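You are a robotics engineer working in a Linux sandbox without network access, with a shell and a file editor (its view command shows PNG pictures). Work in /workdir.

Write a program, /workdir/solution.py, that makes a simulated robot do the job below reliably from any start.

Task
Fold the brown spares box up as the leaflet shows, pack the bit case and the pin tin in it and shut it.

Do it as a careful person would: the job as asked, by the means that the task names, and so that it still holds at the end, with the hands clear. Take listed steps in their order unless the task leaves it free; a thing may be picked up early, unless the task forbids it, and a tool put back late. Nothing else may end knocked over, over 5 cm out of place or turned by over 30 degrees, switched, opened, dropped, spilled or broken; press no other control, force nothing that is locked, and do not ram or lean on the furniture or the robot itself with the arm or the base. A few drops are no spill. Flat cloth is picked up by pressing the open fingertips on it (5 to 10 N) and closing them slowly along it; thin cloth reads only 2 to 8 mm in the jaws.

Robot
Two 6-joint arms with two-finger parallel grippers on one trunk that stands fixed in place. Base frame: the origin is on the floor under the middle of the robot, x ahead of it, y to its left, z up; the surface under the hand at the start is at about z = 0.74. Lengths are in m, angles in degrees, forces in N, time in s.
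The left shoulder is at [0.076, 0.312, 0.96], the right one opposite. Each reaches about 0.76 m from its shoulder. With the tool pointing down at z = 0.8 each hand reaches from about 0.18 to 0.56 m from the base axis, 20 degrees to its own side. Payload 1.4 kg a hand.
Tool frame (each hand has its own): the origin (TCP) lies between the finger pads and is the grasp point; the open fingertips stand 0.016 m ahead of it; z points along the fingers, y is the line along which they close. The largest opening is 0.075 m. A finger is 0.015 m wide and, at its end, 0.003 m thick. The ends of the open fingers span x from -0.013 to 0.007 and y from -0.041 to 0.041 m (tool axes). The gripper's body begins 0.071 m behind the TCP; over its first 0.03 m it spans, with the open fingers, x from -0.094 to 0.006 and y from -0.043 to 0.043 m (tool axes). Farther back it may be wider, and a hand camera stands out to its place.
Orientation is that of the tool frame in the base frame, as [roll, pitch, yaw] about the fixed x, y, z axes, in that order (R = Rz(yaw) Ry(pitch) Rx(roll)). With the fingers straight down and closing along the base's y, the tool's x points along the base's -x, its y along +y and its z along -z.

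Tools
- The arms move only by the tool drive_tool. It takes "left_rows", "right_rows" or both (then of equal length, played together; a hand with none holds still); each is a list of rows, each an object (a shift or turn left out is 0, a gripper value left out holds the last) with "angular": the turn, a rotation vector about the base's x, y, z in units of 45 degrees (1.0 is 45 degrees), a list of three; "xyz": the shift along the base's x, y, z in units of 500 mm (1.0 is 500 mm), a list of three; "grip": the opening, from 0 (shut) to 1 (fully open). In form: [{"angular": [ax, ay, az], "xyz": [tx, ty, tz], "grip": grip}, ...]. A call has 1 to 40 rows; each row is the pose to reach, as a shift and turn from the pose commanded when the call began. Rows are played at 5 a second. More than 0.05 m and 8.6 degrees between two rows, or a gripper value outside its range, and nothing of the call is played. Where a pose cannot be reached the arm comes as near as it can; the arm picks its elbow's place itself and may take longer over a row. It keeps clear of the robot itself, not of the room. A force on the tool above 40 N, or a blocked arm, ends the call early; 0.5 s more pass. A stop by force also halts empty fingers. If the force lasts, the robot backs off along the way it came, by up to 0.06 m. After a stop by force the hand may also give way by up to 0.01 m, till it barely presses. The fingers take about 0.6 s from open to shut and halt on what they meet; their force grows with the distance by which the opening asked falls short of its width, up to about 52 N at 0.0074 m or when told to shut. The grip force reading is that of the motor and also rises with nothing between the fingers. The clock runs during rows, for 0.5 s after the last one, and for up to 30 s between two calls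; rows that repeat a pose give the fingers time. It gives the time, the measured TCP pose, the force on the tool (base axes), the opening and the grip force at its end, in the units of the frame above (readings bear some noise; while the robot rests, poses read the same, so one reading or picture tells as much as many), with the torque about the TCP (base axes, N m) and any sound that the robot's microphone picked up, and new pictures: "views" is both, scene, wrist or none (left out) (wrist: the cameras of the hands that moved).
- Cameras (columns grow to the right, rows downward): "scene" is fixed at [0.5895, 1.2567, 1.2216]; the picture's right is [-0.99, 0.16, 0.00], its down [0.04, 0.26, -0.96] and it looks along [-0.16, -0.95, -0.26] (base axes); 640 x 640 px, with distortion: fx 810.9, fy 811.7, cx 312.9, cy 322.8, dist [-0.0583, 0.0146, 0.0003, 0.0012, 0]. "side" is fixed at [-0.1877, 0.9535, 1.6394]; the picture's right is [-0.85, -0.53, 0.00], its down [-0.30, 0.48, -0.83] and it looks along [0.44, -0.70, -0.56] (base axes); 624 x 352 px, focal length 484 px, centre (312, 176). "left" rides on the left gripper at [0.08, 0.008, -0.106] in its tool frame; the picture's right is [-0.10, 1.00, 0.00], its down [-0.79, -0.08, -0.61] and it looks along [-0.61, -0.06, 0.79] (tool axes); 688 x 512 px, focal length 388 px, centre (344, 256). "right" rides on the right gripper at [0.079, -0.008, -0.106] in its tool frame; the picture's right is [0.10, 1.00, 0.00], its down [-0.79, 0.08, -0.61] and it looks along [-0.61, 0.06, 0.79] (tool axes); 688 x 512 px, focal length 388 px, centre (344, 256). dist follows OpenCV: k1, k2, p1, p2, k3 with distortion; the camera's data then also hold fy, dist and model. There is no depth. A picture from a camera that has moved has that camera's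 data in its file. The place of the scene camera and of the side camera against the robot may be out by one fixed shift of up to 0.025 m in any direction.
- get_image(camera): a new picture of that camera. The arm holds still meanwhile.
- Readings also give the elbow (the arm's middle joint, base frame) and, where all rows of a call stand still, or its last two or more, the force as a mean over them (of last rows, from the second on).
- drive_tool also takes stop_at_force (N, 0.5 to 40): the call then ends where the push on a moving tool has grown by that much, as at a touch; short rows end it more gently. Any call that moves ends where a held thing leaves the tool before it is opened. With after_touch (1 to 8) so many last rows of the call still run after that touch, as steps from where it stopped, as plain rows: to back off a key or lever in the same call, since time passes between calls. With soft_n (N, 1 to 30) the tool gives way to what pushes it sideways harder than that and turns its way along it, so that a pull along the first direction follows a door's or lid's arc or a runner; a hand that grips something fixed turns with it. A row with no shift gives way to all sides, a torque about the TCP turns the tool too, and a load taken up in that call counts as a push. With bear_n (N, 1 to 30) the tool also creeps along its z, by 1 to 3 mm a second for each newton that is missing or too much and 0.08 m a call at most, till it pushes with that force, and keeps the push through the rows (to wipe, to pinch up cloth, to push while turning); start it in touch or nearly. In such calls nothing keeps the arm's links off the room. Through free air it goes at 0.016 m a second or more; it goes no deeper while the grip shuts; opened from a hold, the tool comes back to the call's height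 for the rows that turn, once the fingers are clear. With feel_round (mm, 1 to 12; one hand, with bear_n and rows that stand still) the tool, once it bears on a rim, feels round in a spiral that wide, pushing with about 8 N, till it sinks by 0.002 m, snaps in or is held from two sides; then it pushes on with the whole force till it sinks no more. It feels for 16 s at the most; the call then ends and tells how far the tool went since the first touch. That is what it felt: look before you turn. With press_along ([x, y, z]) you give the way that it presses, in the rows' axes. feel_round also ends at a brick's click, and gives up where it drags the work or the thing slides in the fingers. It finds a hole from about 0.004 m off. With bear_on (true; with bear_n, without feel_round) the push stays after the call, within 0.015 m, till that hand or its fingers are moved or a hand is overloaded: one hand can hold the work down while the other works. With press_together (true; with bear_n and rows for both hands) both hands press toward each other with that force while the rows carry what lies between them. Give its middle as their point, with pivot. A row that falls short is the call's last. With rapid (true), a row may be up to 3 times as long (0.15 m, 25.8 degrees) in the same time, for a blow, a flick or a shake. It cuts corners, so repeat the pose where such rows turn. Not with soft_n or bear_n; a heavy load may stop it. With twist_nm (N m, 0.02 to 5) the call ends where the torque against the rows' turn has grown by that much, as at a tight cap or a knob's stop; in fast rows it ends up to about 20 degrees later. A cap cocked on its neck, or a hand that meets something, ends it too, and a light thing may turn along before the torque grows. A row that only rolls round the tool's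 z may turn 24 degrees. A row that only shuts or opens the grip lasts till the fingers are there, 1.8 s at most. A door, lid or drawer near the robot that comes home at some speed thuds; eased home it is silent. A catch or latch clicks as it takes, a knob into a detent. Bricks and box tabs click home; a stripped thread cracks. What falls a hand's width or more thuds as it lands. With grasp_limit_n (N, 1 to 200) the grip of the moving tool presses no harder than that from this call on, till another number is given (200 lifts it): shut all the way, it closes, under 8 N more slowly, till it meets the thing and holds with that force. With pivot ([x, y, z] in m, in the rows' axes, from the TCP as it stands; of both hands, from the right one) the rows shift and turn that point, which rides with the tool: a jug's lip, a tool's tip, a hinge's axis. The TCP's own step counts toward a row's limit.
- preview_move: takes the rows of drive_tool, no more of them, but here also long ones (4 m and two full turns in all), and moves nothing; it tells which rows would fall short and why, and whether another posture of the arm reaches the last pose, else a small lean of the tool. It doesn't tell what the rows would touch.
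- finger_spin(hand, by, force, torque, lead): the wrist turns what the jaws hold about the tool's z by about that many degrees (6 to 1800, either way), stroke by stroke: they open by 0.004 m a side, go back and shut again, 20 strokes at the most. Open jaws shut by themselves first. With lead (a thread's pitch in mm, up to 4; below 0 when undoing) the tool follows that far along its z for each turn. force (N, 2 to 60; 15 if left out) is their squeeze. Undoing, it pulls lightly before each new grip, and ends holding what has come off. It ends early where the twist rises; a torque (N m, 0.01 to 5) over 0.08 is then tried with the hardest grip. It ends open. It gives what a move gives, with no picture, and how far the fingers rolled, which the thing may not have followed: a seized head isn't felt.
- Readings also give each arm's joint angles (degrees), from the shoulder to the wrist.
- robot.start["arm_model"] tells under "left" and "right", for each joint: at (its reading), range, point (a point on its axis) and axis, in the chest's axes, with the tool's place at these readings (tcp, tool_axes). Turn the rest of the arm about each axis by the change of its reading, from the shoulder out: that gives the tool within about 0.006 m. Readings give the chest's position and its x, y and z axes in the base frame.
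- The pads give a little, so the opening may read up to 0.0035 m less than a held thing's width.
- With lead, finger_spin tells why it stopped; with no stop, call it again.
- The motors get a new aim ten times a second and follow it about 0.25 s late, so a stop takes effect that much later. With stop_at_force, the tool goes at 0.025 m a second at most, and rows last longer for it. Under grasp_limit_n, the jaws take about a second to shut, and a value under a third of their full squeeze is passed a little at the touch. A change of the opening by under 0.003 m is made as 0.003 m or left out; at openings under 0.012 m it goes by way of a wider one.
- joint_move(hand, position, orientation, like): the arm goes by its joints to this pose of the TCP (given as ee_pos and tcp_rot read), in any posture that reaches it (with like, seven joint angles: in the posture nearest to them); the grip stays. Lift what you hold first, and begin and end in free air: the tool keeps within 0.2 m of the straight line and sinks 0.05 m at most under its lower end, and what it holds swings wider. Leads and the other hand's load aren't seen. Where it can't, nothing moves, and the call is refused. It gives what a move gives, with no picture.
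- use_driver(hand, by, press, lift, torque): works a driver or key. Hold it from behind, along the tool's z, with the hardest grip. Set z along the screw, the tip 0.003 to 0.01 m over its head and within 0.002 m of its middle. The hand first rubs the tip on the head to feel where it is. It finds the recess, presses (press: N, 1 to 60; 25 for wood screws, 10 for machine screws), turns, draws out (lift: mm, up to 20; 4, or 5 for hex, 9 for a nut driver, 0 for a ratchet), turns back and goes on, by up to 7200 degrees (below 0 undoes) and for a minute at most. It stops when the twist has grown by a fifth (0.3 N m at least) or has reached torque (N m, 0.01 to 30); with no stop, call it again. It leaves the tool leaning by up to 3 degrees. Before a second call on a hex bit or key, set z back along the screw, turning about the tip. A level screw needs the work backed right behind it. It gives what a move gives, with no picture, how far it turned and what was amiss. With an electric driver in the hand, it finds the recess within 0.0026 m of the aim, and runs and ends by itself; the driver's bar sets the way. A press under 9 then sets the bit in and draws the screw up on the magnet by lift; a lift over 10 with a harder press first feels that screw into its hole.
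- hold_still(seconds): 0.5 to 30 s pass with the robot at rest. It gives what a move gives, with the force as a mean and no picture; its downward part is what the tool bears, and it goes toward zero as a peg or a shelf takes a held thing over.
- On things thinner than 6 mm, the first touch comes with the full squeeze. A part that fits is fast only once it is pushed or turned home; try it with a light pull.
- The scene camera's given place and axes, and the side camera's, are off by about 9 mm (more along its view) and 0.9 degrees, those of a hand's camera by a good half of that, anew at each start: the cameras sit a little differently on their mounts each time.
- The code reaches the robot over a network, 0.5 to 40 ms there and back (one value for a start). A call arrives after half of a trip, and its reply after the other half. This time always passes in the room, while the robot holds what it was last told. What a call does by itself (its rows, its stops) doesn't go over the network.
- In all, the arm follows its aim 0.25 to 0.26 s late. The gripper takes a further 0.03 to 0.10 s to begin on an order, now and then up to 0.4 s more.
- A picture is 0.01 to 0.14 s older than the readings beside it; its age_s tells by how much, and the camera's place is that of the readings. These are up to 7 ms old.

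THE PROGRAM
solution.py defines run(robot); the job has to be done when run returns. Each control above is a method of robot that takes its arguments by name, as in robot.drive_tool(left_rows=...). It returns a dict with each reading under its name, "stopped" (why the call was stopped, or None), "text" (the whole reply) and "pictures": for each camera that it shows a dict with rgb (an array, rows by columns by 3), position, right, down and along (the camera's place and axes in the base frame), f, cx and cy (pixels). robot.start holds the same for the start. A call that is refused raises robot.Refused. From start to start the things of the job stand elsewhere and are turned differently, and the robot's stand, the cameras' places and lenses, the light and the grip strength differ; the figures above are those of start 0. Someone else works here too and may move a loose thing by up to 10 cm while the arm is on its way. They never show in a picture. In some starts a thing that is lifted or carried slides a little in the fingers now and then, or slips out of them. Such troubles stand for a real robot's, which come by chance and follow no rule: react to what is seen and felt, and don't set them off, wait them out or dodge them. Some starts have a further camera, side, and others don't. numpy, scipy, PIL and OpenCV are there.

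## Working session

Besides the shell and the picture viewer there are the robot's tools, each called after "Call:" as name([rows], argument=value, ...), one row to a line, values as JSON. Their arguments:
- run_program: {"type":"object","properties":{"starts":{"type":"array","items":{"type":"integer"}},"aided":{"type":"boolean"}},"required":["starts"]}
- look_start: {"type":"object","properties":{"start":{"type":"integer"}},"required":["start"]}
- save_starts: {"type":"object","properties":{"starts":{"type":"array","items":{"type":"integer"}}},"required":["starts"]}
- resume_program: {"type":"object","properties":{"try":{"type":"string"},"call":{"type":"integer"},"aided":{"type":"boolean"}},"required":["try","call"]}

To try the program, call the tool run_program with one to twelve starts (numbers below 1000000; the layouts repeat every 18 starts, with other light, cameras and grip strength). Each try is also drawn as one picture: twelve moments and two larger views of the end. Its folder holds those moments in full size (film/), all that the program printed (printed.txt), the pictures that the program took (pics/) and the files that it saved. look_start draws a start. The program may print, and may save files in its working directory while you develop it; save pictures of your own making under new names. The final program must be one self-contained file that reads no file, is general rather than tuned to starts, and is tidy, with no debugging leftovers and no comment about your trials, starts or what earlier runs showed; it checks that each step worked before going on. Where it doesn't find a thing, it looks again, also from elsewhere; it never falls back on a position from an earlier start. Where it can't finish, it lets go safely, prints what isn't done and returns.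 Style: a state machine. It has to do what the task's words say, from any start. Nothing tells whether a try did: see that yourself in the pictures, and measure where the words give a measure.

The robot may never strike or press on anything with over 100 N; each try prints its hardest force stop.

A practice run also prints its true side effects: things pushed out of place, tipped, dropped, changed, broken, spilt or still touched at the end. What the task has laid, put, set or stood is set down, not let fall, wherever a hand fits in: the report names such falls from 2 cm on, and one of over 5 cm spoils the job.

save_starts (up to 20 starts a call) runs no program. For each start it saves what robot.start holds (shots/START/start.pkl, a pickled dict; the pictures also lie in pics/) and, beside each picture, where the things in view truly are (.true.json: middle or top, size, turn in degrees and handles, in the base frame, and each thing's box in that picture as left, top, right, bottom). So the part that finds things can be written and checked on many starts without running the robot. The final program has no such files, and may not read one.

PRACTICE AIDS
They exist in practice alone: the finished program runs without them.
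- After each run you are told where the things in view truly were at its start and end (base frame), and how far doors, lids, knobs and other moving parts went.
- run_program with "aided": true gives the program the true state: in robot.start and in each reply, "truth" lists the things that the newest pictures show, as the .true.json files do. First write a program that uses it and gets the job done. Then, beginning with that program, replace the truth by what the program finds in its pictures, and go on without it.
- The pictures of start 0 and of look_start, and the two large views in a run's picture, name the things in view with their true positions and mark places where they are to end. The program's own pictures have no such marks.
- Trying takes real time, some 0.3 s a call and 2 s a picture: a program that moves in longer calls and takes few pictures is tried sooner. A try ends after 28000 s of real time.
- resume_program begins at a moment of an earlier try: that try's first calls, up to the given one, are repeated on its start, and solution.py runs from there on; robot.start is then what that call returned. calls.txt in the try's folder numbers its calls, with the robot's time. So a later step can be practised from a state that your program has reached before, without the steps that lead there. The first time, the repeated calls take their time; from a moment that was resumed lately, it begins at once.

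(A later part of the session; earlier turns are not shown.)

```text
truly, at the start (base frame, m): brown spares box middle [0.407, -0.049, 0.741], turned -94.0 degrees; bit case middle [0.448, -0.266, 0.749], turned -175.0 degrees; brown spares box inside top [0.409, -0.049, 0.743], turned -94.0 degrees; pin tin middle [0.47, 0.129, 0.749], turned 23.0 degrees; box leaflet middle [0.533, -0.546, 0.873], turned -94.0 degrees; brown spares box left front ear middle [0.329, 0.069, 0.741], turned to -0.0 degrees (shut 90.0, open 0.0)
truly, at the end (base frame, m): brown spares box middle [0.325, 0.101, 0.741], turned -83.0 degrees; bit case middle [0.332, 0.067, 0.752], turned -172.0 degrees; pin tin middle [0.321, 0.141, 0.752], turned 7.0 degrees; brown spares box left side middle [0.314, 0.192, 0.763], turned to 89.6 degrees (shut 90.0, open 0.0); brown spares box left lid wing middle [0.32, 0.187, 0.766], turned to 93.7 degrees (shut 90.0, open 0.0); brown spares box wall top middle [0.267, 0.094, 0.785], turned to 79.0 degrees (shut 90.0, open 0.0); brown spares box left back ear middle [0.375, 0.175, 0.763], turned to 89.3 degrees (shut 90.0, open 0.0); brown spares box lid middle [0.332, 0.102, 0.782], turned to 94.9 degrees (shut 90.0, open 0.0); brown spares box inner wall middle [0.271, 0.094, 0.765], turned to 99.9 degrees (shut 90.0, open 0.0); brown spares box front wall middle [0.264, 0.093, 0.763], turned to 89.4 degrees (shut 90.0, open 0.0); brown spares box lid flap middle [0.276, 0.095, 0.763], turned to 84.6 degrees (shut 90.0, open 0.0); brown spares box back wall middle [0.388, 0.109, 0.763], turned to 87.3 degrees (shut 90.0, open 0.0); brown spares box right front ear middle [0.275, 0.03, 0.763], turned to 89.5 degrees (shut 90.0, open 0.0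); brown spares box right lid wing middle [0.341, 0.016, 0.766], turned to 94.0 degrees (shut 90.0, open 0.0); box leaflet middle [0.533, -0.546, 0.873], turned -94.0 degrees; brown spares box right side middle [0.337, 0.01, 0.763], turned to 89.6 degrees (shut 90.0, open 0.0)
truly, parts that move: brown spares box left front ear turns from 90 (shut) to 0 (open) degrees: -0 at the start, -2.9 to 153.6 on the way, 89.5 at the end; brown spares box right front ear turns from 90 (shut) to 0 (open) degrees: -0 at the start, -4 to 153.5 on the way, 89.5 at the end; brown spares box right side turns from 90 (shut) to 0 (open) degrees: 0 at the start, 0 to 136.3 on the way, 89.6 at the end; brown spares box right back ear turns from 90 (shut) to 0 (open) degrees: 0 at the start, -4 to 161.7 on the way, 89.7 at the end; brown spares box inner wall turns from 90 (shut) to 0 (open) degrees: 0 at the start, 0 to 108.7 on the way, 99.9 at the end; brown spares box wall top turns from 90 (shut) to 0 (open) degrees: -0 at the start, -0 to 92.4 on the way, 79 at the end; brown spares box front wall turns from 90 (shut) to 0 (open) degrees: -0 at the start, -0 to 91.1 on the way, 89.4 at the end; brown spares box left side turns from 90 (shut) to 0 (open) degrees: 0 at the start, -0.2 to 135.8 on the way, 89.6 at the end
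find the blank
move the pin tin out of the way
put the box in place
put the box in place
lift the left side
fold the left side up
lift the right side
lift the right side
fold the right side up
fold the left ears in
fold the right ears in
fold the front up
roll the front over until its tabs click
put the box in place
fold the back up
crease the lid
fold the left wing in
fold the right wing in
fold the flap in
pack the bit case
pack the pin tin
shut the lid
The box is folded, packed and shut.

start 146: the program ran to its end; ended at 776 s after 367 calls; force stops 0; side effects: none; picture: runs/117_start146/film.png
truly, at the start (base frame, m): brown spares box middle [0.296, -0.055, 0.741], turned -71.0 degrees; bit case middle [0.367, -0.245, 0.749], turned 76.0 degrees; brown spares box inside top [0.298, -0.054, 0.743], turned -71.0 degrees; pin tin middle [0.408, 0.18, 0.749], turned 64.0 degrees; brown spares box right side middle [0.333, -0.162, 0.741], turned to 0.0 degrees (shut 90.0, open 0.0); brown spares box right front ear middle [0.252, -0.189, 0.741], turned to -0.0 degrees (shut 90.0, open 0.0); brown spares box front wall middle [0.217, -0.082, 0.741], turned to -0.0 degrees (shut 90.0, open 0.0); brown spares box right back ear middle [0.411, -0.134, 0.741], turned to 0.0 degrees (shut 90.0, open 0.0); brown spares box wall top middle [0.194, -0.09, 0.741], turned to -0.0 degrees (shut 90.0, open 0.0); brown spares box back wall middle [0.375, -0.028, 0.741], turned to -0.0 degrees (shut 90.0, open 0.0); brown spares box inner wall middle [0.171, -0.098, 0.741], turned to 0.0 degrees (shut 90.0, open 0.0); brown spares box right lid wing middle [0.484, -0.098, 0.741], turned to 0.0 degrees (shut 90.0, open 0.0); brown spares box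 left side middle [0.259, 0.052, 0.741], turned to 0.0 degrees (shut 90.0, open 0.0); brown spares box lid middle [0.449, -0.002, 0.741], turned to -0.0 degrees (shut 90.0, open 0.0); brown spares box left front ear middle [0.179, 0.024, 0.741], turned to -0.0 degrees (shut 90.0, open 0.0); brown spares box left back ear middle [0.337, 0.079, 0.741], turned to 0.0 degrees (shut 90.0, open 0.0)
truly, at the end (base frame, m): brown spares box middle [0.337, 0.1, 0.741], turned -84.0 degrees; bit case middle [0.339, 0.064, 0.752], turned 7.0 degrees; brown spares box inside top [0.339, 0.1, 0.743], turned -84.0 degrees; pin tin middle [0.333, 0.137, 0.752], turned 4.0 degrees; brown spares box left lid wing middle [0.332, 0.186, 0.768], turned to 93.3 degrees (shut 90.0, open 0.0); brown spares box left side middle [0.327, 0.191, 0.763], turned to 91.2 degrees (shut 90.0, open 0.0); brown spares box left front ear middle [0.272, 0.158, 0.762], turned to 89.6 degrees (shut 90.0, open 0.0); brown spares box wall top middle [0.279, 0.094, 0.785], turned to 77.1 degrees (shut 90.0, open 0.0); brown spares box left back ear middle [0.388, 0.173, 0.762], turned to 89.4 degrees (shut 90.0, open 0.0); brown spares box lid middle [0.344, 0.101, 0.783], turned to 93.9 degrees (shut 90.0, open 0.0); brown spares box lid flap middle [0.287, 0.095, 0.765], turned to 85.7 degrees (shut 90.0, open 0.0); brown spares box inner wall middle [0.282, 0.094, 0.765], turned to 101.7 degrees (shut 90.0, open 0.0); brown spares box front wall middle [0.275, 0.094, 0.763], turned to 89.5 degrees (shut 90.0, open 0.0); brown spares box back wall middle [0.399, 0.107, 0.763], turned to 87.1 degrees (shut 90.0, open 0.0); brown spares box right front ear middle [0.286, 0.03, 0.763], turned to 89.5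 degrees (shut 90.0, open 0.0); brown spares box right lid wing middle [0.351, 0.015, 0.768], turned to 92.3 degrees (shut 90.0, open 0.0)
truly, parts that move: brown spares box right side turns from 90 (shut) to 0 (open) degrees: 0 at the start, 0 to 135.9 on the way, 89.3 at the end; brown spares box right front ear turns from 90 (shut) to 0 (open) degrees: -0 at the start, -3.1 to 148.7 on the way, 89.5 at the end; brown spares box front wall turns from 90 (shut) to 0 (open) degrees: -0 at the start, -0 to 91.1 on the way, 89.5 at the end; brown spares box right back ear turns from 90 (shut) to 0 (open) degrees: 0 at the start, -3.1 to 162.9 on the way, 89.7 at the end; brown spares box wall top turns from 90 (shut) to 0 (open) degrees: -0 at the start, -0 to 86.1 on the way, 77.1 at the end; brown spares box back wall turns from 90 (shut) to 0 (open) degrees: -0 at the start, -0.8 to 88.6 on the way, 87.1 at the end; brown spares box inner wall turns from 90 (shut) to 0 (open) degrees: 0 at the start, 0 to 109.8 on the way, 101.7 at the end; brown spares box right lid wing turns from 90 (shut) to 0 (open) degrees: 0 at the start, -1.5 to 168 on the way, 92.3 at the end
find the blank
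move the pin tin out of the way
  trouble: the pin tin is not in the jaws
move the pin tin out of the way
put the box in place
lift the left side
fold the left side up
lift the right side
fold the right side up
fold the left ears in
fold the right ears in
fold the front up
roll the front over until its tabs click
put the box in place
fold the back up
crease the lid
fold the left wing in
fold the right wing in
fold the flap in
pack the bit case
pack the pin tin
shut the lid
The box is folded, packed and shut.

start 147: the program ran to its end; ended at 753 s after 353 calls; force stops 0; side effects: none; picture: runs/117_start147/film.png
truly, at the start (base frame, m): brown spares box middle [0.297, 0.082, 0.741], turned -94.0 degrees; bit case middle [0.298, -0.153, 0.749], turned -121.0 degrees; brown spares box inside top [0.299, 0.082, 0.743], turned -94.0 degrees; pin tin middle [0.485, 0.367, 0.749], turned 105.0 degrees; brown spares box right side middle [0.289, -0.031, 0.741], turned to 0.0 degrees (shut 90.0, open 0.0); brown spares box right front ear middle [0.204, -0.025, 0.741], turned to -0.0 degrees (shut 90.0, open 0.0); brown spares box right back ear middle [0.371, -0.037, 0.741], turned to 0.0 degrees (shut 90.0, open 0.0); brown spares box front wall middle [0.214, 0.088, 0.741], turned to -0.0 degrees (shut 90.0, open 0.0); brown spares box wall top middle [0.189, 0.09, 0.741], turned to -0.0 degrees (shut 90.0, open 0.0); brown spares box back wall middle [0.38, 0.076, 0.741], turned to -0.0 degrees (shut 90.0, open 0.0); brown spares box inner wall middle [0.165, 0.092, 0.741], turned to 0.0 degrees (shut 90.0, open 0.0); brown spares box left side middle [0.305, 0.195, 0.741], turned to 0.0 degrees (shut 90.0, open 0.0); brown spares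 box left back ear middle [0.388, 0.189, 0.741], turned to 0.0 degrees (shut 90.0, open 0.0); brown spares box right lid wing middle [0.453, -0.032, 0.741], turned to 0.0 degrees (shut 90.0, open 0.0); brown spares box left front ear middle [0.22, 0.201, 0.741], turned to -0.0 degrees (shut 90.0, open 0.0); brown spares box lid middle [0.458, 0.07, 0.741], turned to -0.0 degrees (shut 90.0, open 0.0)
truly, at the end (base frame, m): brown spares box middle [0.331, 0.101, 0.741], turned -83.0 degrees; bit case middle [0.337, 0.066, 0.752], turned -173.0 degrees; brown spares box inside top [0.332, 0.102, 0.743], turned -83.0 degrees; pin tin middle [0.326, 0.138, 0.752], turned 6.0 degrees; brown spares box left side middle [0.32, 0.192, 0.763], turned to 90.0 degrees (shut 90.0, open 0.0); brown spares box left lid wing middle [0.325, 0.187, 0.767], turned to 94.2 degrees (shut 90.0, open 0.0); brown spares box left front ear middle [0.265, 0.159, 0.763], turned to 89.6 degrees (shut 90.0, open 0.0); brown spares box wall top middle [0.272, 0.095, 0.785], turned to 77.9 degrees (shut 90.0, open 0.0); brown spares box left back ear middle [0.381, 0.175, 0.763], turned to 89.4 degrees (shut 90.0, open 0.0); brown spares box lid middle [0.338, 0.102, 0.783], turned to 94.6 degrees (shut 90.0, open 0.0); brown spares box inner wall middle [0.276, 0.095, 0.765], turned to 101.0 degrees (shut 90.0, open 0.0); brown spares box front wall middle [0.269, 0.094, 0.763], turned to 89.5 degrees (shut 90.0, open 0.0); brown spares box lid flap middle [0.281, 0.096, 0.764], turned to 85.0 degrees (shut 90.0, open 0.0); box leaflet middle [0.53, -0.413, 0.873], turned -95.0 degrees; brown spares box back wall middle [0.393, 0.109, 0.763], turned to 87.2 degrees (shut 90.0, open 0.0);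 brown spares box right front ear middle [0.28, 0.031, 0.763], turned to 89.5 degrees (shut 90.0, open 0.0)
truly, parts that move: brown spares box right side turns from 90 (shut) to 0 (open) degrees: 0 at the start, 0 to 136.3 on the way, 89.4 at the end; brown spares box right front ear turns from 90 (shut) to 0 (open) degrees: -0 at the start, -4 to 154.9 on the way, 89.5 at the end; brown spares box right back ear turns from 90 (shut) to 0 (open) degrees: 0 at the start, -4 to 160.5 on the way, 89.7 at the end; brown spares box front wall turns from 90 (shut) to 0 (open) degrees: -0 at the start, -0 to 91.3 on the way, 89.5 at the end; brown spares box wall top turns from 90 (shut) to 0 (open) degrees: -0 at the start, -0 to 89 on the way, 77.9 at the end; brown spares box back wall turns from 90 (shut) to 0 (open) degrees: -0 at the start, -0.7 to 87.2 on the way, 87.2 at the end; brown spares box inner wall turns from 90 (shut) to 0 (open) degrees: 0 at the start, 0 to 110.3 on the way, 101 at the end; brown spares box left side turns from 90 (shut) to 0 (open) degrees: 0 at the start, 0 to 136.7 on the way, 90 at the end
find the blank
put the box in place
move the pin tin out of the way
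lift the left side
fold the left side up
lift the right side
fold the right side up
fold the left ears in
fold the right ears in
fold the front up
roll the front over until its tabs click
put the box in place
fold the back up
crease the lid
fold the left wing in
fold the right wing in
fold the flap in
pack the bit case
pack the pin tin
shut the lid
The box is folded, packed and shut.

start 148: the program ran to its end; ended at 861 s after 414 calls; force stops 0; side effects: none; picture: runs/117_start148/film.png
truly, at the start (base frame, m): brown spares box middle [0.465, -0.073, 0.741], turned -85.0 degrees; bit case middle [0.621, -0.22, 0.749], turned -168.0 degrees; brown spares box inside top [0.466, -0.073, 0.743], turned -85.0 degrees; pin tin middle [0.529, 0.251, 0.749], turned -38.0 degrees; brown spares box left front ear middle [0.37, 0.031, 0.741], turned to -0.0 degrees (shut 90.0, open 0.0); brown spares box left side middle [0.454, 0.039, 0.741], turned to 0.0 degrees (shut 90.0, open 0.0); brown spares box inner wall middle [0.333, -0.085, 0.741], turned to 0.0 degrees (shut 90.0, open 0.0); brown spares box wall top middle [0.357, -0.083, 0.741], turned to -0.0 degrees (shut 90.0, open 0.0); brown spares box front wall middle [0.382, -0.081, 0.741], turned to -0.0 degrees (shut 90.0, open 0.0); brown spares box left back ear middle [0.537, 0.046, 0.741], turned to 0.0 degrees (shut 90.0, open 0.0); box leaflet middle [0.626, -0.512, 0.873], turned -91.0 degrees; brown spares box back wall middle [0.548, -0.066, 0.741], turned to -0.0 degrees (shut 90.0, open 0.0); brown spares box right front ear middle [0.39, -0.194, 0.741], turned to -0.0 degrees (shut 90.0, open 0.0); brown spares box left lid wing middle [0.619, 0.044, 0.741], turned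 to 0.0 degrees (shut 90.0, open 0.0); brown spares box right side middle [0.475, -0.186, 0.741], turned to 0.0 degrees (shut 90.0, open 0.0); brown spares box lid middle [0.625, -0.059, 0.741], turned to -0.0 degrees (shut 90.0, open 0.0)
truly, at the end (base frame, m): brown spares box middle [0.338, 0.104, 0.741], turned -84.0 degrees; brown spares box inside top [0.34, 0.105, 0.743], turned -84.0 degrees; pin tin middle [0.334, 0.14, 0.752], turned 5.0 degrees; brown spares box left side middle [0.33, 0.196, 0.763], turned to 89.5 degrees (shut 90.0, open 0.0); brown spares box left lid wing middle [0.335, 0.191, 0.767], turned to 93.0 degrees (shut 90.0, open 0.0); brown spares box left front ear middle [0.274, 0.163, 0.763], turned to 89.6 degrees (shut 90.0, open 0.0); brown spares box wall top middle [0.28, 0.099, 0.785], turned to 75.8 degrees (shut 90.0, open 0.0); brown spares box left back ear middle [0.39, 0.177, 0.763], turned to 89.7 degrees (shut 90.0, open 0.0); brown spares box lid middle [0.345, 0.105, 0.783], turned to 94.6 degrees (shut 90.0, open 0.0); brown spares box inner wall middle [0.284, 0.099, 0.765], turned to 103.0 degrees (shut 90.0, open 0.0); brown spares box front wall middle [0.277, 0.098, 0.763], turned to 89.5 degrees (shut 90.0, open 0.0); brown spares box lid flap middle [0.288, 0.099, 0.764], turned to 85.0 degrees (shut 90.0, open 0.0); brown spares box back wall middle [0.401, 0.11, 0.763], turned to 87.2 degrees (shut 90.0, open 0.0); brown spares box right front ear middle [0.287, 0.034, 0.763], turned to 89.6 degrees (shut 90.0, open 0.0); brown spares box right lid wing middle [0.352, 0.019, 0.767], turned to 90.9 degrees (shut 90.0, open 0.0); brown spares box right side middle [0.347, 0.013, 0.763], turned to 89.5 degrees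 (shut 90.0, open 0.0)
truly, parts that move: brown spares box left front ear turns from 90 (shut) to 0 (open) degrees: -0 at the start, -4 to 151.3 on the way, 89.6 at the end; brown spares box left side turns from 90 (shut) to 0 (open) degrees: 0 at the start, -0.1 to 136.3 on the way, 89.5 at the end; brown spares box inner wall turns from 90 (shut) to 0 (open) degrees: 0 at the start, 0 to 118.2 on the way, 103 at the end; brown spares box wall top turns from 90 (shut) to 0 (open) degrees: -0 at the start, -0 to 80.8 on the way, 75.8 at the end; brown spares box front wall turns from 90 (shut) to 0 (open) degrees: -0 at the start, -0 to 91.5 on the way, 89.5 at the end; brown spares box left back ear turns from 90 (shut) to 0 (open) degrees: 0 at the start, -4 to 163.3 on the way, 89.7 at the end; brown spares box back wall turns from 90 (shut) to 0 (open) degrees: -0 at the start, -0.8 to 90.6 on the way, 87.2 at the end; brown spares box right front ear turns from 90 (shut) to 0 (open) degrees: -0 at the start, -3.7 to 159.1 on the way, 89.6 at the end
find the blank
move the bit case out of the way
  trouble: the bit case is not where it was
find the bit case
move the pin tin out of the way
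put the box in place
put the box in place
lift the left side
fold the left side up
lift the right side
fold the right side up
fold the left ears in
fold the right ears in
fold the front up
roll the front over until its tabs click
put the box in place
fold the back up
crease the lid
fold the left wing in
fold the right wing in
fold the flap in
pack the bit case
pack the bit case
pack the pin tin
shut the lid
The box is folded, packed and shut.

start 149: the program ran to its end; ended at 764 s after 353 calls; force stops 0; side effects: none; picture: runs/117_start149/film.png
truly, at the start (base frame, m): brown spares box middle [0.348, -0.004, 0.741], turned -66.0 degrees; bit case middle [0.534, -0.186, 0.749], turned 158.0 degrees; brown spares box inside top [0.35, -0.003, 0.743], turned -66.0 degrees; pin tin middle [0.512, 0.21, 0.749], turned -118.0 degrees; box leaflet middle [0.539, -0.505, 0.873], turned -90.0 degrees; brown spares box left back ear middle [0.377, 0.133, 0.741], turned to 0.0 degrees (shut 90.0, open 0.0); brown spares box right front ear middle [0.317, -0.142, 0.741], turned to -0.0 degrees (shut 90.0, open 0.0); brown spares box left lid wing middle [0.455, 0.157, 0.741], turned to 0.0 degrees (shut 90.0, open 0.0); brown spares box left side middle [0.302, 0.099, 0.741], turned to 0.0 degrees (shut 90.0, open 0.0)
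truly, at the end (base frame, m): brown spares box middle [0.335, 0.103, 0.741], turned -84.0 degrees; bit case middle [0.338, 0.065, 0.752], turned -171.0 degrees; brown spares box inside top [0.337, 0.103, 0.743], turned -84.0 degrees; pin tin middle [0.333, 0.139, 0.752], turned -174.0 degrees; brown spares box left lid wing middle [0.331, 0.189, 0.767], turned to 93.8 degrees (shut 90.0, open 0.0); brown spares box left side middle [0.325, 0.194, 0.763], turned to 90.4 degrees (shut 90.0, open 0.0); brown spares box wall top middle [0.277, 0.096, 0.785], turned to 77.5 degrees (shut 90.0, open 0.0); brown spares box lid middle [0.342, 0.104, 0.783], turned to 94.3 degrees (shut 90.0, open 0.0); brown spares box inner wall middle [0.281, 0.097, 0.765], turned to 101.4 degrees (shut 90.0, open 0.0); brown spares box lid flap middle [0.286, 0.097, 0.764], turned to 85.2 degrees (shut 90.0, open 0.0); brown spares box front wall middle [0.274, 0.096, 0.763], turned to 89.5 degrees (shut 90.0, open 0.0); brown spares box back wall middle [0.398, 0.11, 0.763], turned to 87.2 degrees (shut 90.0, open 0.0); box leaflet middle [0.539, -0.505, 0.873], turned -90.0 degrees; brown spares box right front ear middle [0.284, 0.032, 0.763], turned to 89.6 degrees (shut 90.0, open 0.0); brown spares box right lid wing middle [0.35, 0.017, 0.767], turned to 89.3 degrees (shut 90.0, open 0.0); brown spares box right back ear middle [0.401, 0.042, 0.763], turned to 89.4 degrees (shut 90.0, open 0.0)
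truly, parts that move: brown spares box left back ear turns from 90 (shut) to 0 (open) degrees: 0 at the start, -2 to 162.1 on the way, 89.4 at the end; brown spares box right front ear turns from 90 (shut) to 0 (open) degrees: -0 at the start, -2.9 to 157.8 on the way, 89.6 at the end; brown spares box left lid wing turns from 90 (shut) to 0 (open) degrees: 0 at the start, -0.9 to 168.2 on the way, 93.8 at the end; brown spares box left side turns from 90 (shut) to 0 (open) degrees: 0 at the start, -0.1 to 135.4 on the way, 90.4 at the end; brown spares box right side turns from 90 (shut) to 0 (open) degrees: 0 at the start, 0 to 135.8 on the way, 89.5 at the end; brown spares box left front ear turns from 90 (shut) to 0 (open) degrees: -0 at the start, -2.1 to 149.4 on the way, 89.6 at the end; brown spares box inner wall turns from 90 (shut) to 0 (open) degrees: 0 at the start, 0 to 110.8 on the way, 101.4 at the end; brown spares box wall top turns from 90 (shut) to 0 (open) degrees: -0 at the start, -0 to 85.5 on the way, 77.5 at the end
find the blank
move the pin tin out of the way
put the box in place
lift the left side
fold the left side up
lift the right side
fold the right side up
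fold the left ears in
fold the right ears in
fold the front up
roll the front over until its tabs click
put the box in place
fold the back up
crease the lid
fold the left wing in
fold the right wing in
fold the flap in
pack the bit case
pack the pin tin
shut the lid
The box is folded, packed and shut.

start 150: the program ran to its end; ended at 792 s after 376 calls; force stops 0; side effects: none; picture: runs/117_start150/film.png
truly, at the start (base frame, m): brown spares box middle [0.332, -0.014, 0.741], turned -87.0 degrees; bit case middle [0.641, -0.097, 0.749], turned -43.0 degrees; brown spares box inside top [0.334, -0.014, 0.743], turned -87.0 degrees; pin tin middle [0.457, 0.258, 0.749], turned -36.0 degrees; brown spares box right side middle [0.337, -0.127, 0.741], turned to 0.0 degrees (shut 90.0, open 0.0); brown spares box right front ear middle [0.252, -0.131, 0.741], turned to -0.0 degrees (shut 90.0, open 0.0); brown spares box right back ear middle [0.42, -0.123, 0.741], turned to 0.0 degrees (shut 90.0, open 0.0); brown spares box front wall middle [0.249, -0.018, 0.741], turned to -0.0 degrees (shut 90.0, open 0.0); brown spares box wall top middle [0.224, -0.019, 0.741], turned to -0.0 degrees (shut 90.0, open 0.0); brown spares box back wall middle [0.415, -0.01, 0.741], turned to -0.0 degrees (shut 90.0, open 0.0); brown spares box inner wall middle [0.2, -0.02, 0.741], turned to 0.0 degrees (shut 90.0, open 0.0); brown spares box right lid wing middle [0.5, -0.109, 0.741], turned to 0.0 degrees (shut 90.0, open 0.0); brown spares box lid middle [0.493, -0.007, 0.741], turned to -0.0 degrees (shut 90.0, open 0.0); brown spares box left side middle [0.327, 0.099, 0.741], turned to 0.0 degrees (shut 90.0, open 0.0); brown spares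 box left front ear middle [0.242, 0.095, 0.741], turned to -0.0 degrees (shut 90.0, open 0.0); brown spares box left back ear middle [0.409, 0.102, 0.741], turned to 0.0 degrees (shut 90.0, open 0.0)
truly, at the end (base frame, m): brown spares box middle [0.341, 0.101, 0.741], turned -84.0 degrees; bit case middle [0.346, 0.066, 0.752], turned -174.0 degrees; brown spares box inside top [0.343, 0.101, 0.743], turned -84.0 degrees; pin tin middle [0.335, 0.137, 0.752], turned 6.0 degrees; brown spares box left side middle [0.331, 0.191, 0.763], turned to 91.1 degrees (shut 90.0, open 0.0); brown spares box left lid wing middle [0.337, 0.186, 0.766], turned to 94.8 degrees (shut 90.0, open 0.0); brown spares box left front ear middle [0.276, 0.158, 0.762], turned to 89.6 degrees (shut 90.0, open 0.0); brown spares box wall top middle [0.283, 0.095, 0.785], turned to 78.7 degrees (shut 90.0, open 0.0); brown spares box lid middle [0.348, 0.101, 0.782], turned to 95.5 degrees (shut 90.0, open 0.0); brown spares box inner wall middle [0.286, 0.095, 0.765], turned to 100.1 degrees (shut 90.0, open 0.0); brown spares box front wall middle [0.279, 0.094, 0.763], turned to 89.4 degrees (shut 90.0, open 0.0); brown spares box lid flap middle [0.291, 0.095, 0.762], turned to 84.1 degrees (shut 90.0, open 0.0); brown spares box back wall middle [0.403, 0.107, 0.763], turned to 87.3 degrees (shut 90.0, open 0.0); box leaflet middle [0.559, -0.41, 0.873], turned -100.0 degrees; brown spares box right lid wing middle [0.355, 0.015, 0.766], turned to 92.4 degrees (shut 90.0, open 0.0); brown spares box right back ear middle [0.406, 0.04, 0.763], turned to 89.8 degrees (shut 90.0, open 0.0)
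truly, parts that move: brown spares box right side turns from 90 (shut) to 0 (open) degrees: 0 at the start, 0 to 137.6 on the way, 89.7 at the end; brown spares box right front ear turns from 90 (shut) to 0 (open) degrees: -0 at the start, -6.7 to 152.7 on the way, 89.6 at the end; brown spares box right back ear turns from 90 (shut) to 0 (open) degrees: 0 at the start, -6.7 to 159.5 on the way, 89.8 at the end; brown spares box front wall turns from 90 (shut) to 0 (open) degrees: -0 at the start, -0 to 91.5 on the way, 89.4 at the end; brown spares box wall top turns from 90 (shut) to 0 (open) degrees: -0 at the start, -0 to 90.5 on the way, 78.7 at the end; brown spares box back wall turns from 90 (shut) to 0 (open) degrees: -0 at the start, -0.6 to 89.5 on the way, 87.3 at the end; brown spares box inner wall turns from 90 (shut) to 0 (open) degrees: 0 at the start, 0 to 109.9 on the way, 100.1 at the end; brown spares box right lid wing turns from 90 (shut) to 0 (open) degrees: 0 at the start, 0 to 166.9 on the way, 92.4 at the end
find the blank
put the box in place
move the pin tin out of the way
lift the left side
fold the left side up
lift the right side
fold the right side up
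fold the left ears in
fold the right ears in
fold the front up
roll the front over until its tabs click
put the box in place
fold the back up
crease the lid
fold the left wing in
fold the right wing in
fold the flap in
pack the bit case
pack the bit case
pack the pin tin
shut the lid
The box is folded, packed and shut.

start 152: the program ran to its end; ended at 807 s after 385 calls; force stops 0; side effects: none; picture: runs/117_start152/film.png
truly, at the start (base frame, m): brown spares box middle [0.364, -0.104, 0.741], turned -73.0 degrees; bit case middle [0.421, -0.27, 0.749], turned -177.0 degrees; brown spares box inside top [0.366, -0.104, 0.743], turned -73.0 degrees; pin tin middle [0.326, 0.193, 0.749], turned 176.0 degrees; brown spares box right front ear middle [0.317, -0.237, 0.741], turned to -0.0 degrees (shut 90.0, open 0.0); brown spares box right side middle [0.398, -0.212, 0.741], turned to 0.0 degrees (shut 90.0, open 0.0); brown spares box left front ear middle [0.249, -0.022, 0.741], turned to -0.0 degrees (shut 90.0, open 0.0); brown spares box left side middle [0.33, 0.004, 0.741], turned to 0.0 degrees (shut 90.0, open 0.0); brown spares box front wall middle [0.285, -0.129, 0.741], turned to -0.0 degrees (shut 90.0, open 0.0); brown spares box wall top middle [0.261, -0.137, 0.741], turned to -0.0 degrees (shut 90.0, open 0.0); brown spares box inner wall middle [0.238, -0.144, 0.741], turned to 0.0 degrees (shut 90.0, open 0.0); brown spares box right back ear middle [0.477, -0.187, 0.741], turned to 0.0 degrees (shut 90.0, open 0.0); brown spares box left back ear middle [0.409, 0.028, 0.741], turned to 0.0 degrees (shut 90.0, open 0.0); brown spares box back wall middle [0.444, -0.079, 0.741], turned to -0.0 degrees (shut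 90.0, open 0.0); brown spares box right lid wing middle [0.551, -0.153, 0.741], turned to 0.0 degrees (shut 90.0, open 0.0); brown spares box left lid wing middle [0.49, 0.043, 0.741], turned to 0.0 degrees (shut 90.0, open 0.0)
truly, at the end (base frame, m): brown spares box middle [0.331, 0.104, 0.741], turned -84.0 degrees; bit case middle [0.335, 0.066, 0.752], turned -174.0 degrees; brown spares box inside top [0.332, 0.104, 0.743], turned -84.0 degrees; pin tin middle [0.326, 0.142, 0.752], turned -174.0 degrees; brown spares box left lid wing middle [0.326, 0.191, 0.767], turned to 92.1 degrees (shut 90.0, open 0.0); brown spares box left side middle [0.321, 0.195, 0.763], turned to 91.3 degrees (shut 90.0, open 0.0); brown spares box left front ear middle [0.266, 0.162, 0.762], turned to 89.6 degrees (shut 90.0, open 0.0); brown spares box wall top middle [0.272, 0.098, 0.785], turned to 76.7 degrees (shut 90.0, open 0.0); brown spares box left back ear middle [0.382, 0.177, 0.762], turned to 89.4 degrees (shut 90.0, open 0.0); brown spares box lid middle [0.338, 0.105, 0.783], turned to 94.3 degrees (shut 90.0, open 0.0); brown spares box inner wall middle [0.276, 0.099, 0.765], turned to 102.1 degrees (shut 90.0, open 0.0); brown spares box lid flap middle [0.281, 0.099, 0.764], turned to 85.2 degrees (shut 90.0, open 0.0); brown spares box front wall middle [0.269, 0.098, 0.763], turned to 89.5 degrees (shut 90.0, open 0.0); brown spares box back wall middle [0.393, 0.111, 0.763], turned to 87.2 degrees (shut 90.0, open 0.0); brown spares box right front ear middle [0.279, 0.034, 0.763], turned to 89.6 degrees (shut 90.0, open 0.0); brown spares box right lid wing middle [0.345, 0.018, 0.767], turned to 90.0 degrees (shut 90.0, open 0.0)
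truly, parts that move: brown spares box right front ear turns from 90 (shut) to 0 (open) degrees: -0 at the start, -3.8 to 156.1 on the way, 89.6 at the end; brown spares box right side turns from 90 (shut) to 0 (open) degrees: 0 at the start, -0.1 to 136.2 on the way, 89.5 at the end; brown spares box left front ear turns from 90 (shut) to 0 (open) degrees: -0 at the start, -3.2 to 150.4 on the way, 89.6 at the end; brown spares box left side turns from 90 (shut) to 0 (open) degrees: 0 at the start, -0.2 to 135.9 on the way, 91.3 at the end; brown spares box front wall turns from 90 (shut) to 0 (open) degrees: -0 at the start, -0 to 91.4 on the way, 89.5 at the end; brown spares box wall top turns from 90 (shut) to 0 (open) degrees: -0 at the start, -0 to 87.8 on the way, 76.7 at the end; brown spares box inner wall turns from 90 (shut) to 0 (open) degrees: 0 at the start, 0 to 109.6 on the way, 102.1 at the end; brown spares box right back ear turns from 90 (shut) to 0 (open) degrees: 0 at the start, -3.8 to 162.8 on the way, 89.3 at the end
find the blank
move the bit case out of the way
move the pin tin out of the way
put the box in place
put the box in place
lift the left side
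fold the left side up
lift the right side
fold the right side up
fold the left ears in
fold the right ears in
fold the front up
roll the front over until its tabs click
put the box in place
fold the back up
crease the lid
fold the left wing in
fold the right wing in
fold the flap in
pack the bit case
pack the pin tin
shut the lid
The box is folded, packed and shut.
```

```bash
cd /workdir; ls runs/117_start142 runs/117_start142/pics | head -30; ls runs/117_start142/pics | wc -l; ls runs/117_start142/film; awk 'NR>=270' runs/117_start142/calls.txt | awk '{printf "%s:%s:%s  ", $1,$2,substr($4,1,5)}' | fold -w 200 | head -30
```

```text
runs/117_start142:
calls.txt
film
film.png
pics
printed.txt
solution.py

runs/117_start142/pics:
000_left.json
000_left.png
000_right.json
000_right.png
000_scene.json
000_scene.png
000_side.json
000_side.png
002_left.json
002_left.png
003_right.json
003_right.png
006_left.json
006_left.png
007_right.json
007_right.png
010_right.json
010_right.png
013_right.json
013_right.png
015_right.json
264
00_0s.png
01_38s.png
02_62s.png
03_102s.png
04_166s.png
05_241s.png
06_303s.png
07_421s.png
08_587s.png
09_776s.png
10_861s.png
11_1004s.png
270:579.9:drive  271:582.3:drive  272:584.2:drive  273:587.0:drive  274:587.0:get_i  275:587.0:get_i  276:591.5:drive  277:591.5:get_i  278:592.9:drive  279:594.8:drive  280:597.2:drive  281:601.1:dri
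ve  282:602.5:drive  283:604.4:drive  284:613.0:drive  285:618.7:drive  286:620.5:drive  287:626.3:drive  288:629.0:drive  289:631.3:drive  290:633.3:drive  291:636.1:drive  292:636.1:get_i  293:636.1
:get_i  294:638.9:drive  295:638.9:get_i  296:640.3:drive  297:643.6:drive  298:644.8:drive  299:645.9:drive  300:647.6:drive  301:649.4:drive  302:651.1:drive  303:659.7:drive  304:663.6:drive  305:6
65.2:drive  306:667.1:drive  307:668.9:drive  308:671.7:drive  309:671.8:get_i  310:671.8:get_i  311:676.9:drive  312:679.6:drive  313:679.7:get_i  314:681.0:drive  315:687.8:drive  316:688.7:drive  3
17:689.7:drive  318:690.6:drive  319:692.7:drive  320:694.1:drive  321:694.1:get_i  322:697.9:drive  323:697.9:get_i  324:698.0:get_i  325:702.0:drive  326:703.9:drive  327:703.9:get_i  328:705.5:driv
e  329:708.2:drive  330:709.2:drive  331:712.5:drive  332:713.6:drive  333:715.4:drive  334:715.4:get_i  335:716.4:drive  336:717.9:drive  337:720.3:drive  338:720.3:get_i  339:724.1:drive  340:724.1:
get_i  341:724.2:get_i  342:728.2:drive  343:732.2:drive  344:732.2:get_i  345:733.8:drive  346:736.7:drive  347:737.6:drive  348:739.4:drive  349:740.5:drive  350:742.2:drive  351:742.3:get_i  352:74
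3.2:drive  353:744.8:drive  354:747.3:drive  355:747.4:get_i  356:751.4:drive  357:751.4:get_i  358:751.5:get_i  359:755.8:drive  360:755.9:get_i  361:757.4:drive  362:759.6:drive  363:764.3:drive  36
4:770.3:drive  365:771.1:joint  366:772.4:drive  367:774.4:drive  368:775.1:joint  369:776.4:drive  370:778.3:drive  371:780.9:drive  372:780.9:get_i  373:781.0:get_i  374:784.2:drive  375:784.2:get_i
  376:785.4:drive  377:788.8:drive  378:792.3:drive  379:795.2:drive  380:795.9:joint  381:796.6:joint  382:799.2:drive  383:799.2:get_i  384:799.3:get_i  385:802.2:drive  386:802.2:get_i  387:803.8:d
rive  388:805.7:drive  389:810.3:drive  390:816.1:drive  391:816.8:joint  392:818.2:drive  393:820.1:drive  394:820.8:joint  395:822.2:drive  396:824.1:drive  397:826.5:drive  398:826.5:get_i  399:826
.6:get_i  400:830.8:drive  401:834.6:drive  402:834.6:get_i  403:836.0:drive  404:837.8:drive  405:839.3:drive  406:840.9:drive  407:842.6:drive  408:846.6:drive  409:846.6:get_i  410:846.7:get_i  411
:849.9:drive  412:850.0:get_i  413:851.1:drive  414:854.4:drive  415:858.1:drive  416:860.7:drive  417:861.4:joint  418:862.1:joint  419:864.7:drive  420:864.7:get_i  421:864.8:get_i  422:869.5:drive 
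 423:869.5:get_i  424:871.1:drive  425:873.2:drive  426:877.8:drive  427:883.6:drive  428:884.3:joint  429:885.7:drive  430:887.6:drive  431:888.3:joint  432:889.7:drive  433:891.6:drive  434:894.0:dr
ive  435:894.0:get_i  436:894.1:get_i  437:898.3:drive  438:902.1:drive  439:902.1:get_i  440:903.5:drive  441:905.2:drive  442:906.7:drive  443:908.5:drive  444:910.2:drive  445:914.2:drive  446:914.
2:get_i  447:914.3:get_i  448:917.4:drive  449:917.4:get_i  450:918.6:drive  451:922.1:drive  452:925.9:drive  453:928.4:drive  454:929.1:joint  455:929.9:joint  456:932.4:drive  457:932.5:get_i  458:
932.5:get_i  459:937.2:drive  460:937.2:get_i  461:938.8:drive  462:940.9:drive  463:945.5:drive  464:951.2:drive  465:952.0:joint  466:953.3:drive  467:955.3:drive  468:956.0:joint  469:957.3:drive  
470:959.3:drive  471:961.7:drive  472:961.7:get_i  473:961.7:get_i  474:965.9:drive  475:969.6:drive  476:969.7:get_i  477:971.0:drive  478:973.1:drive  479:974.5:drive  480:976.0:drive  481:977.7:dri
ve  482:981.7:drive  483:981.8:get_i  484:981.8:get_i  485:984.9:drive  486:984.9:get_i  487:986.1:drive  488:990.1:drive  489:993.1:drive  490:995.9:drive  491:996.6:joint  492:997.3:joint  493:999.9
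:drive  494:999.9:get_i  495:1000.0:get_i  496:1004.0:drive  
```

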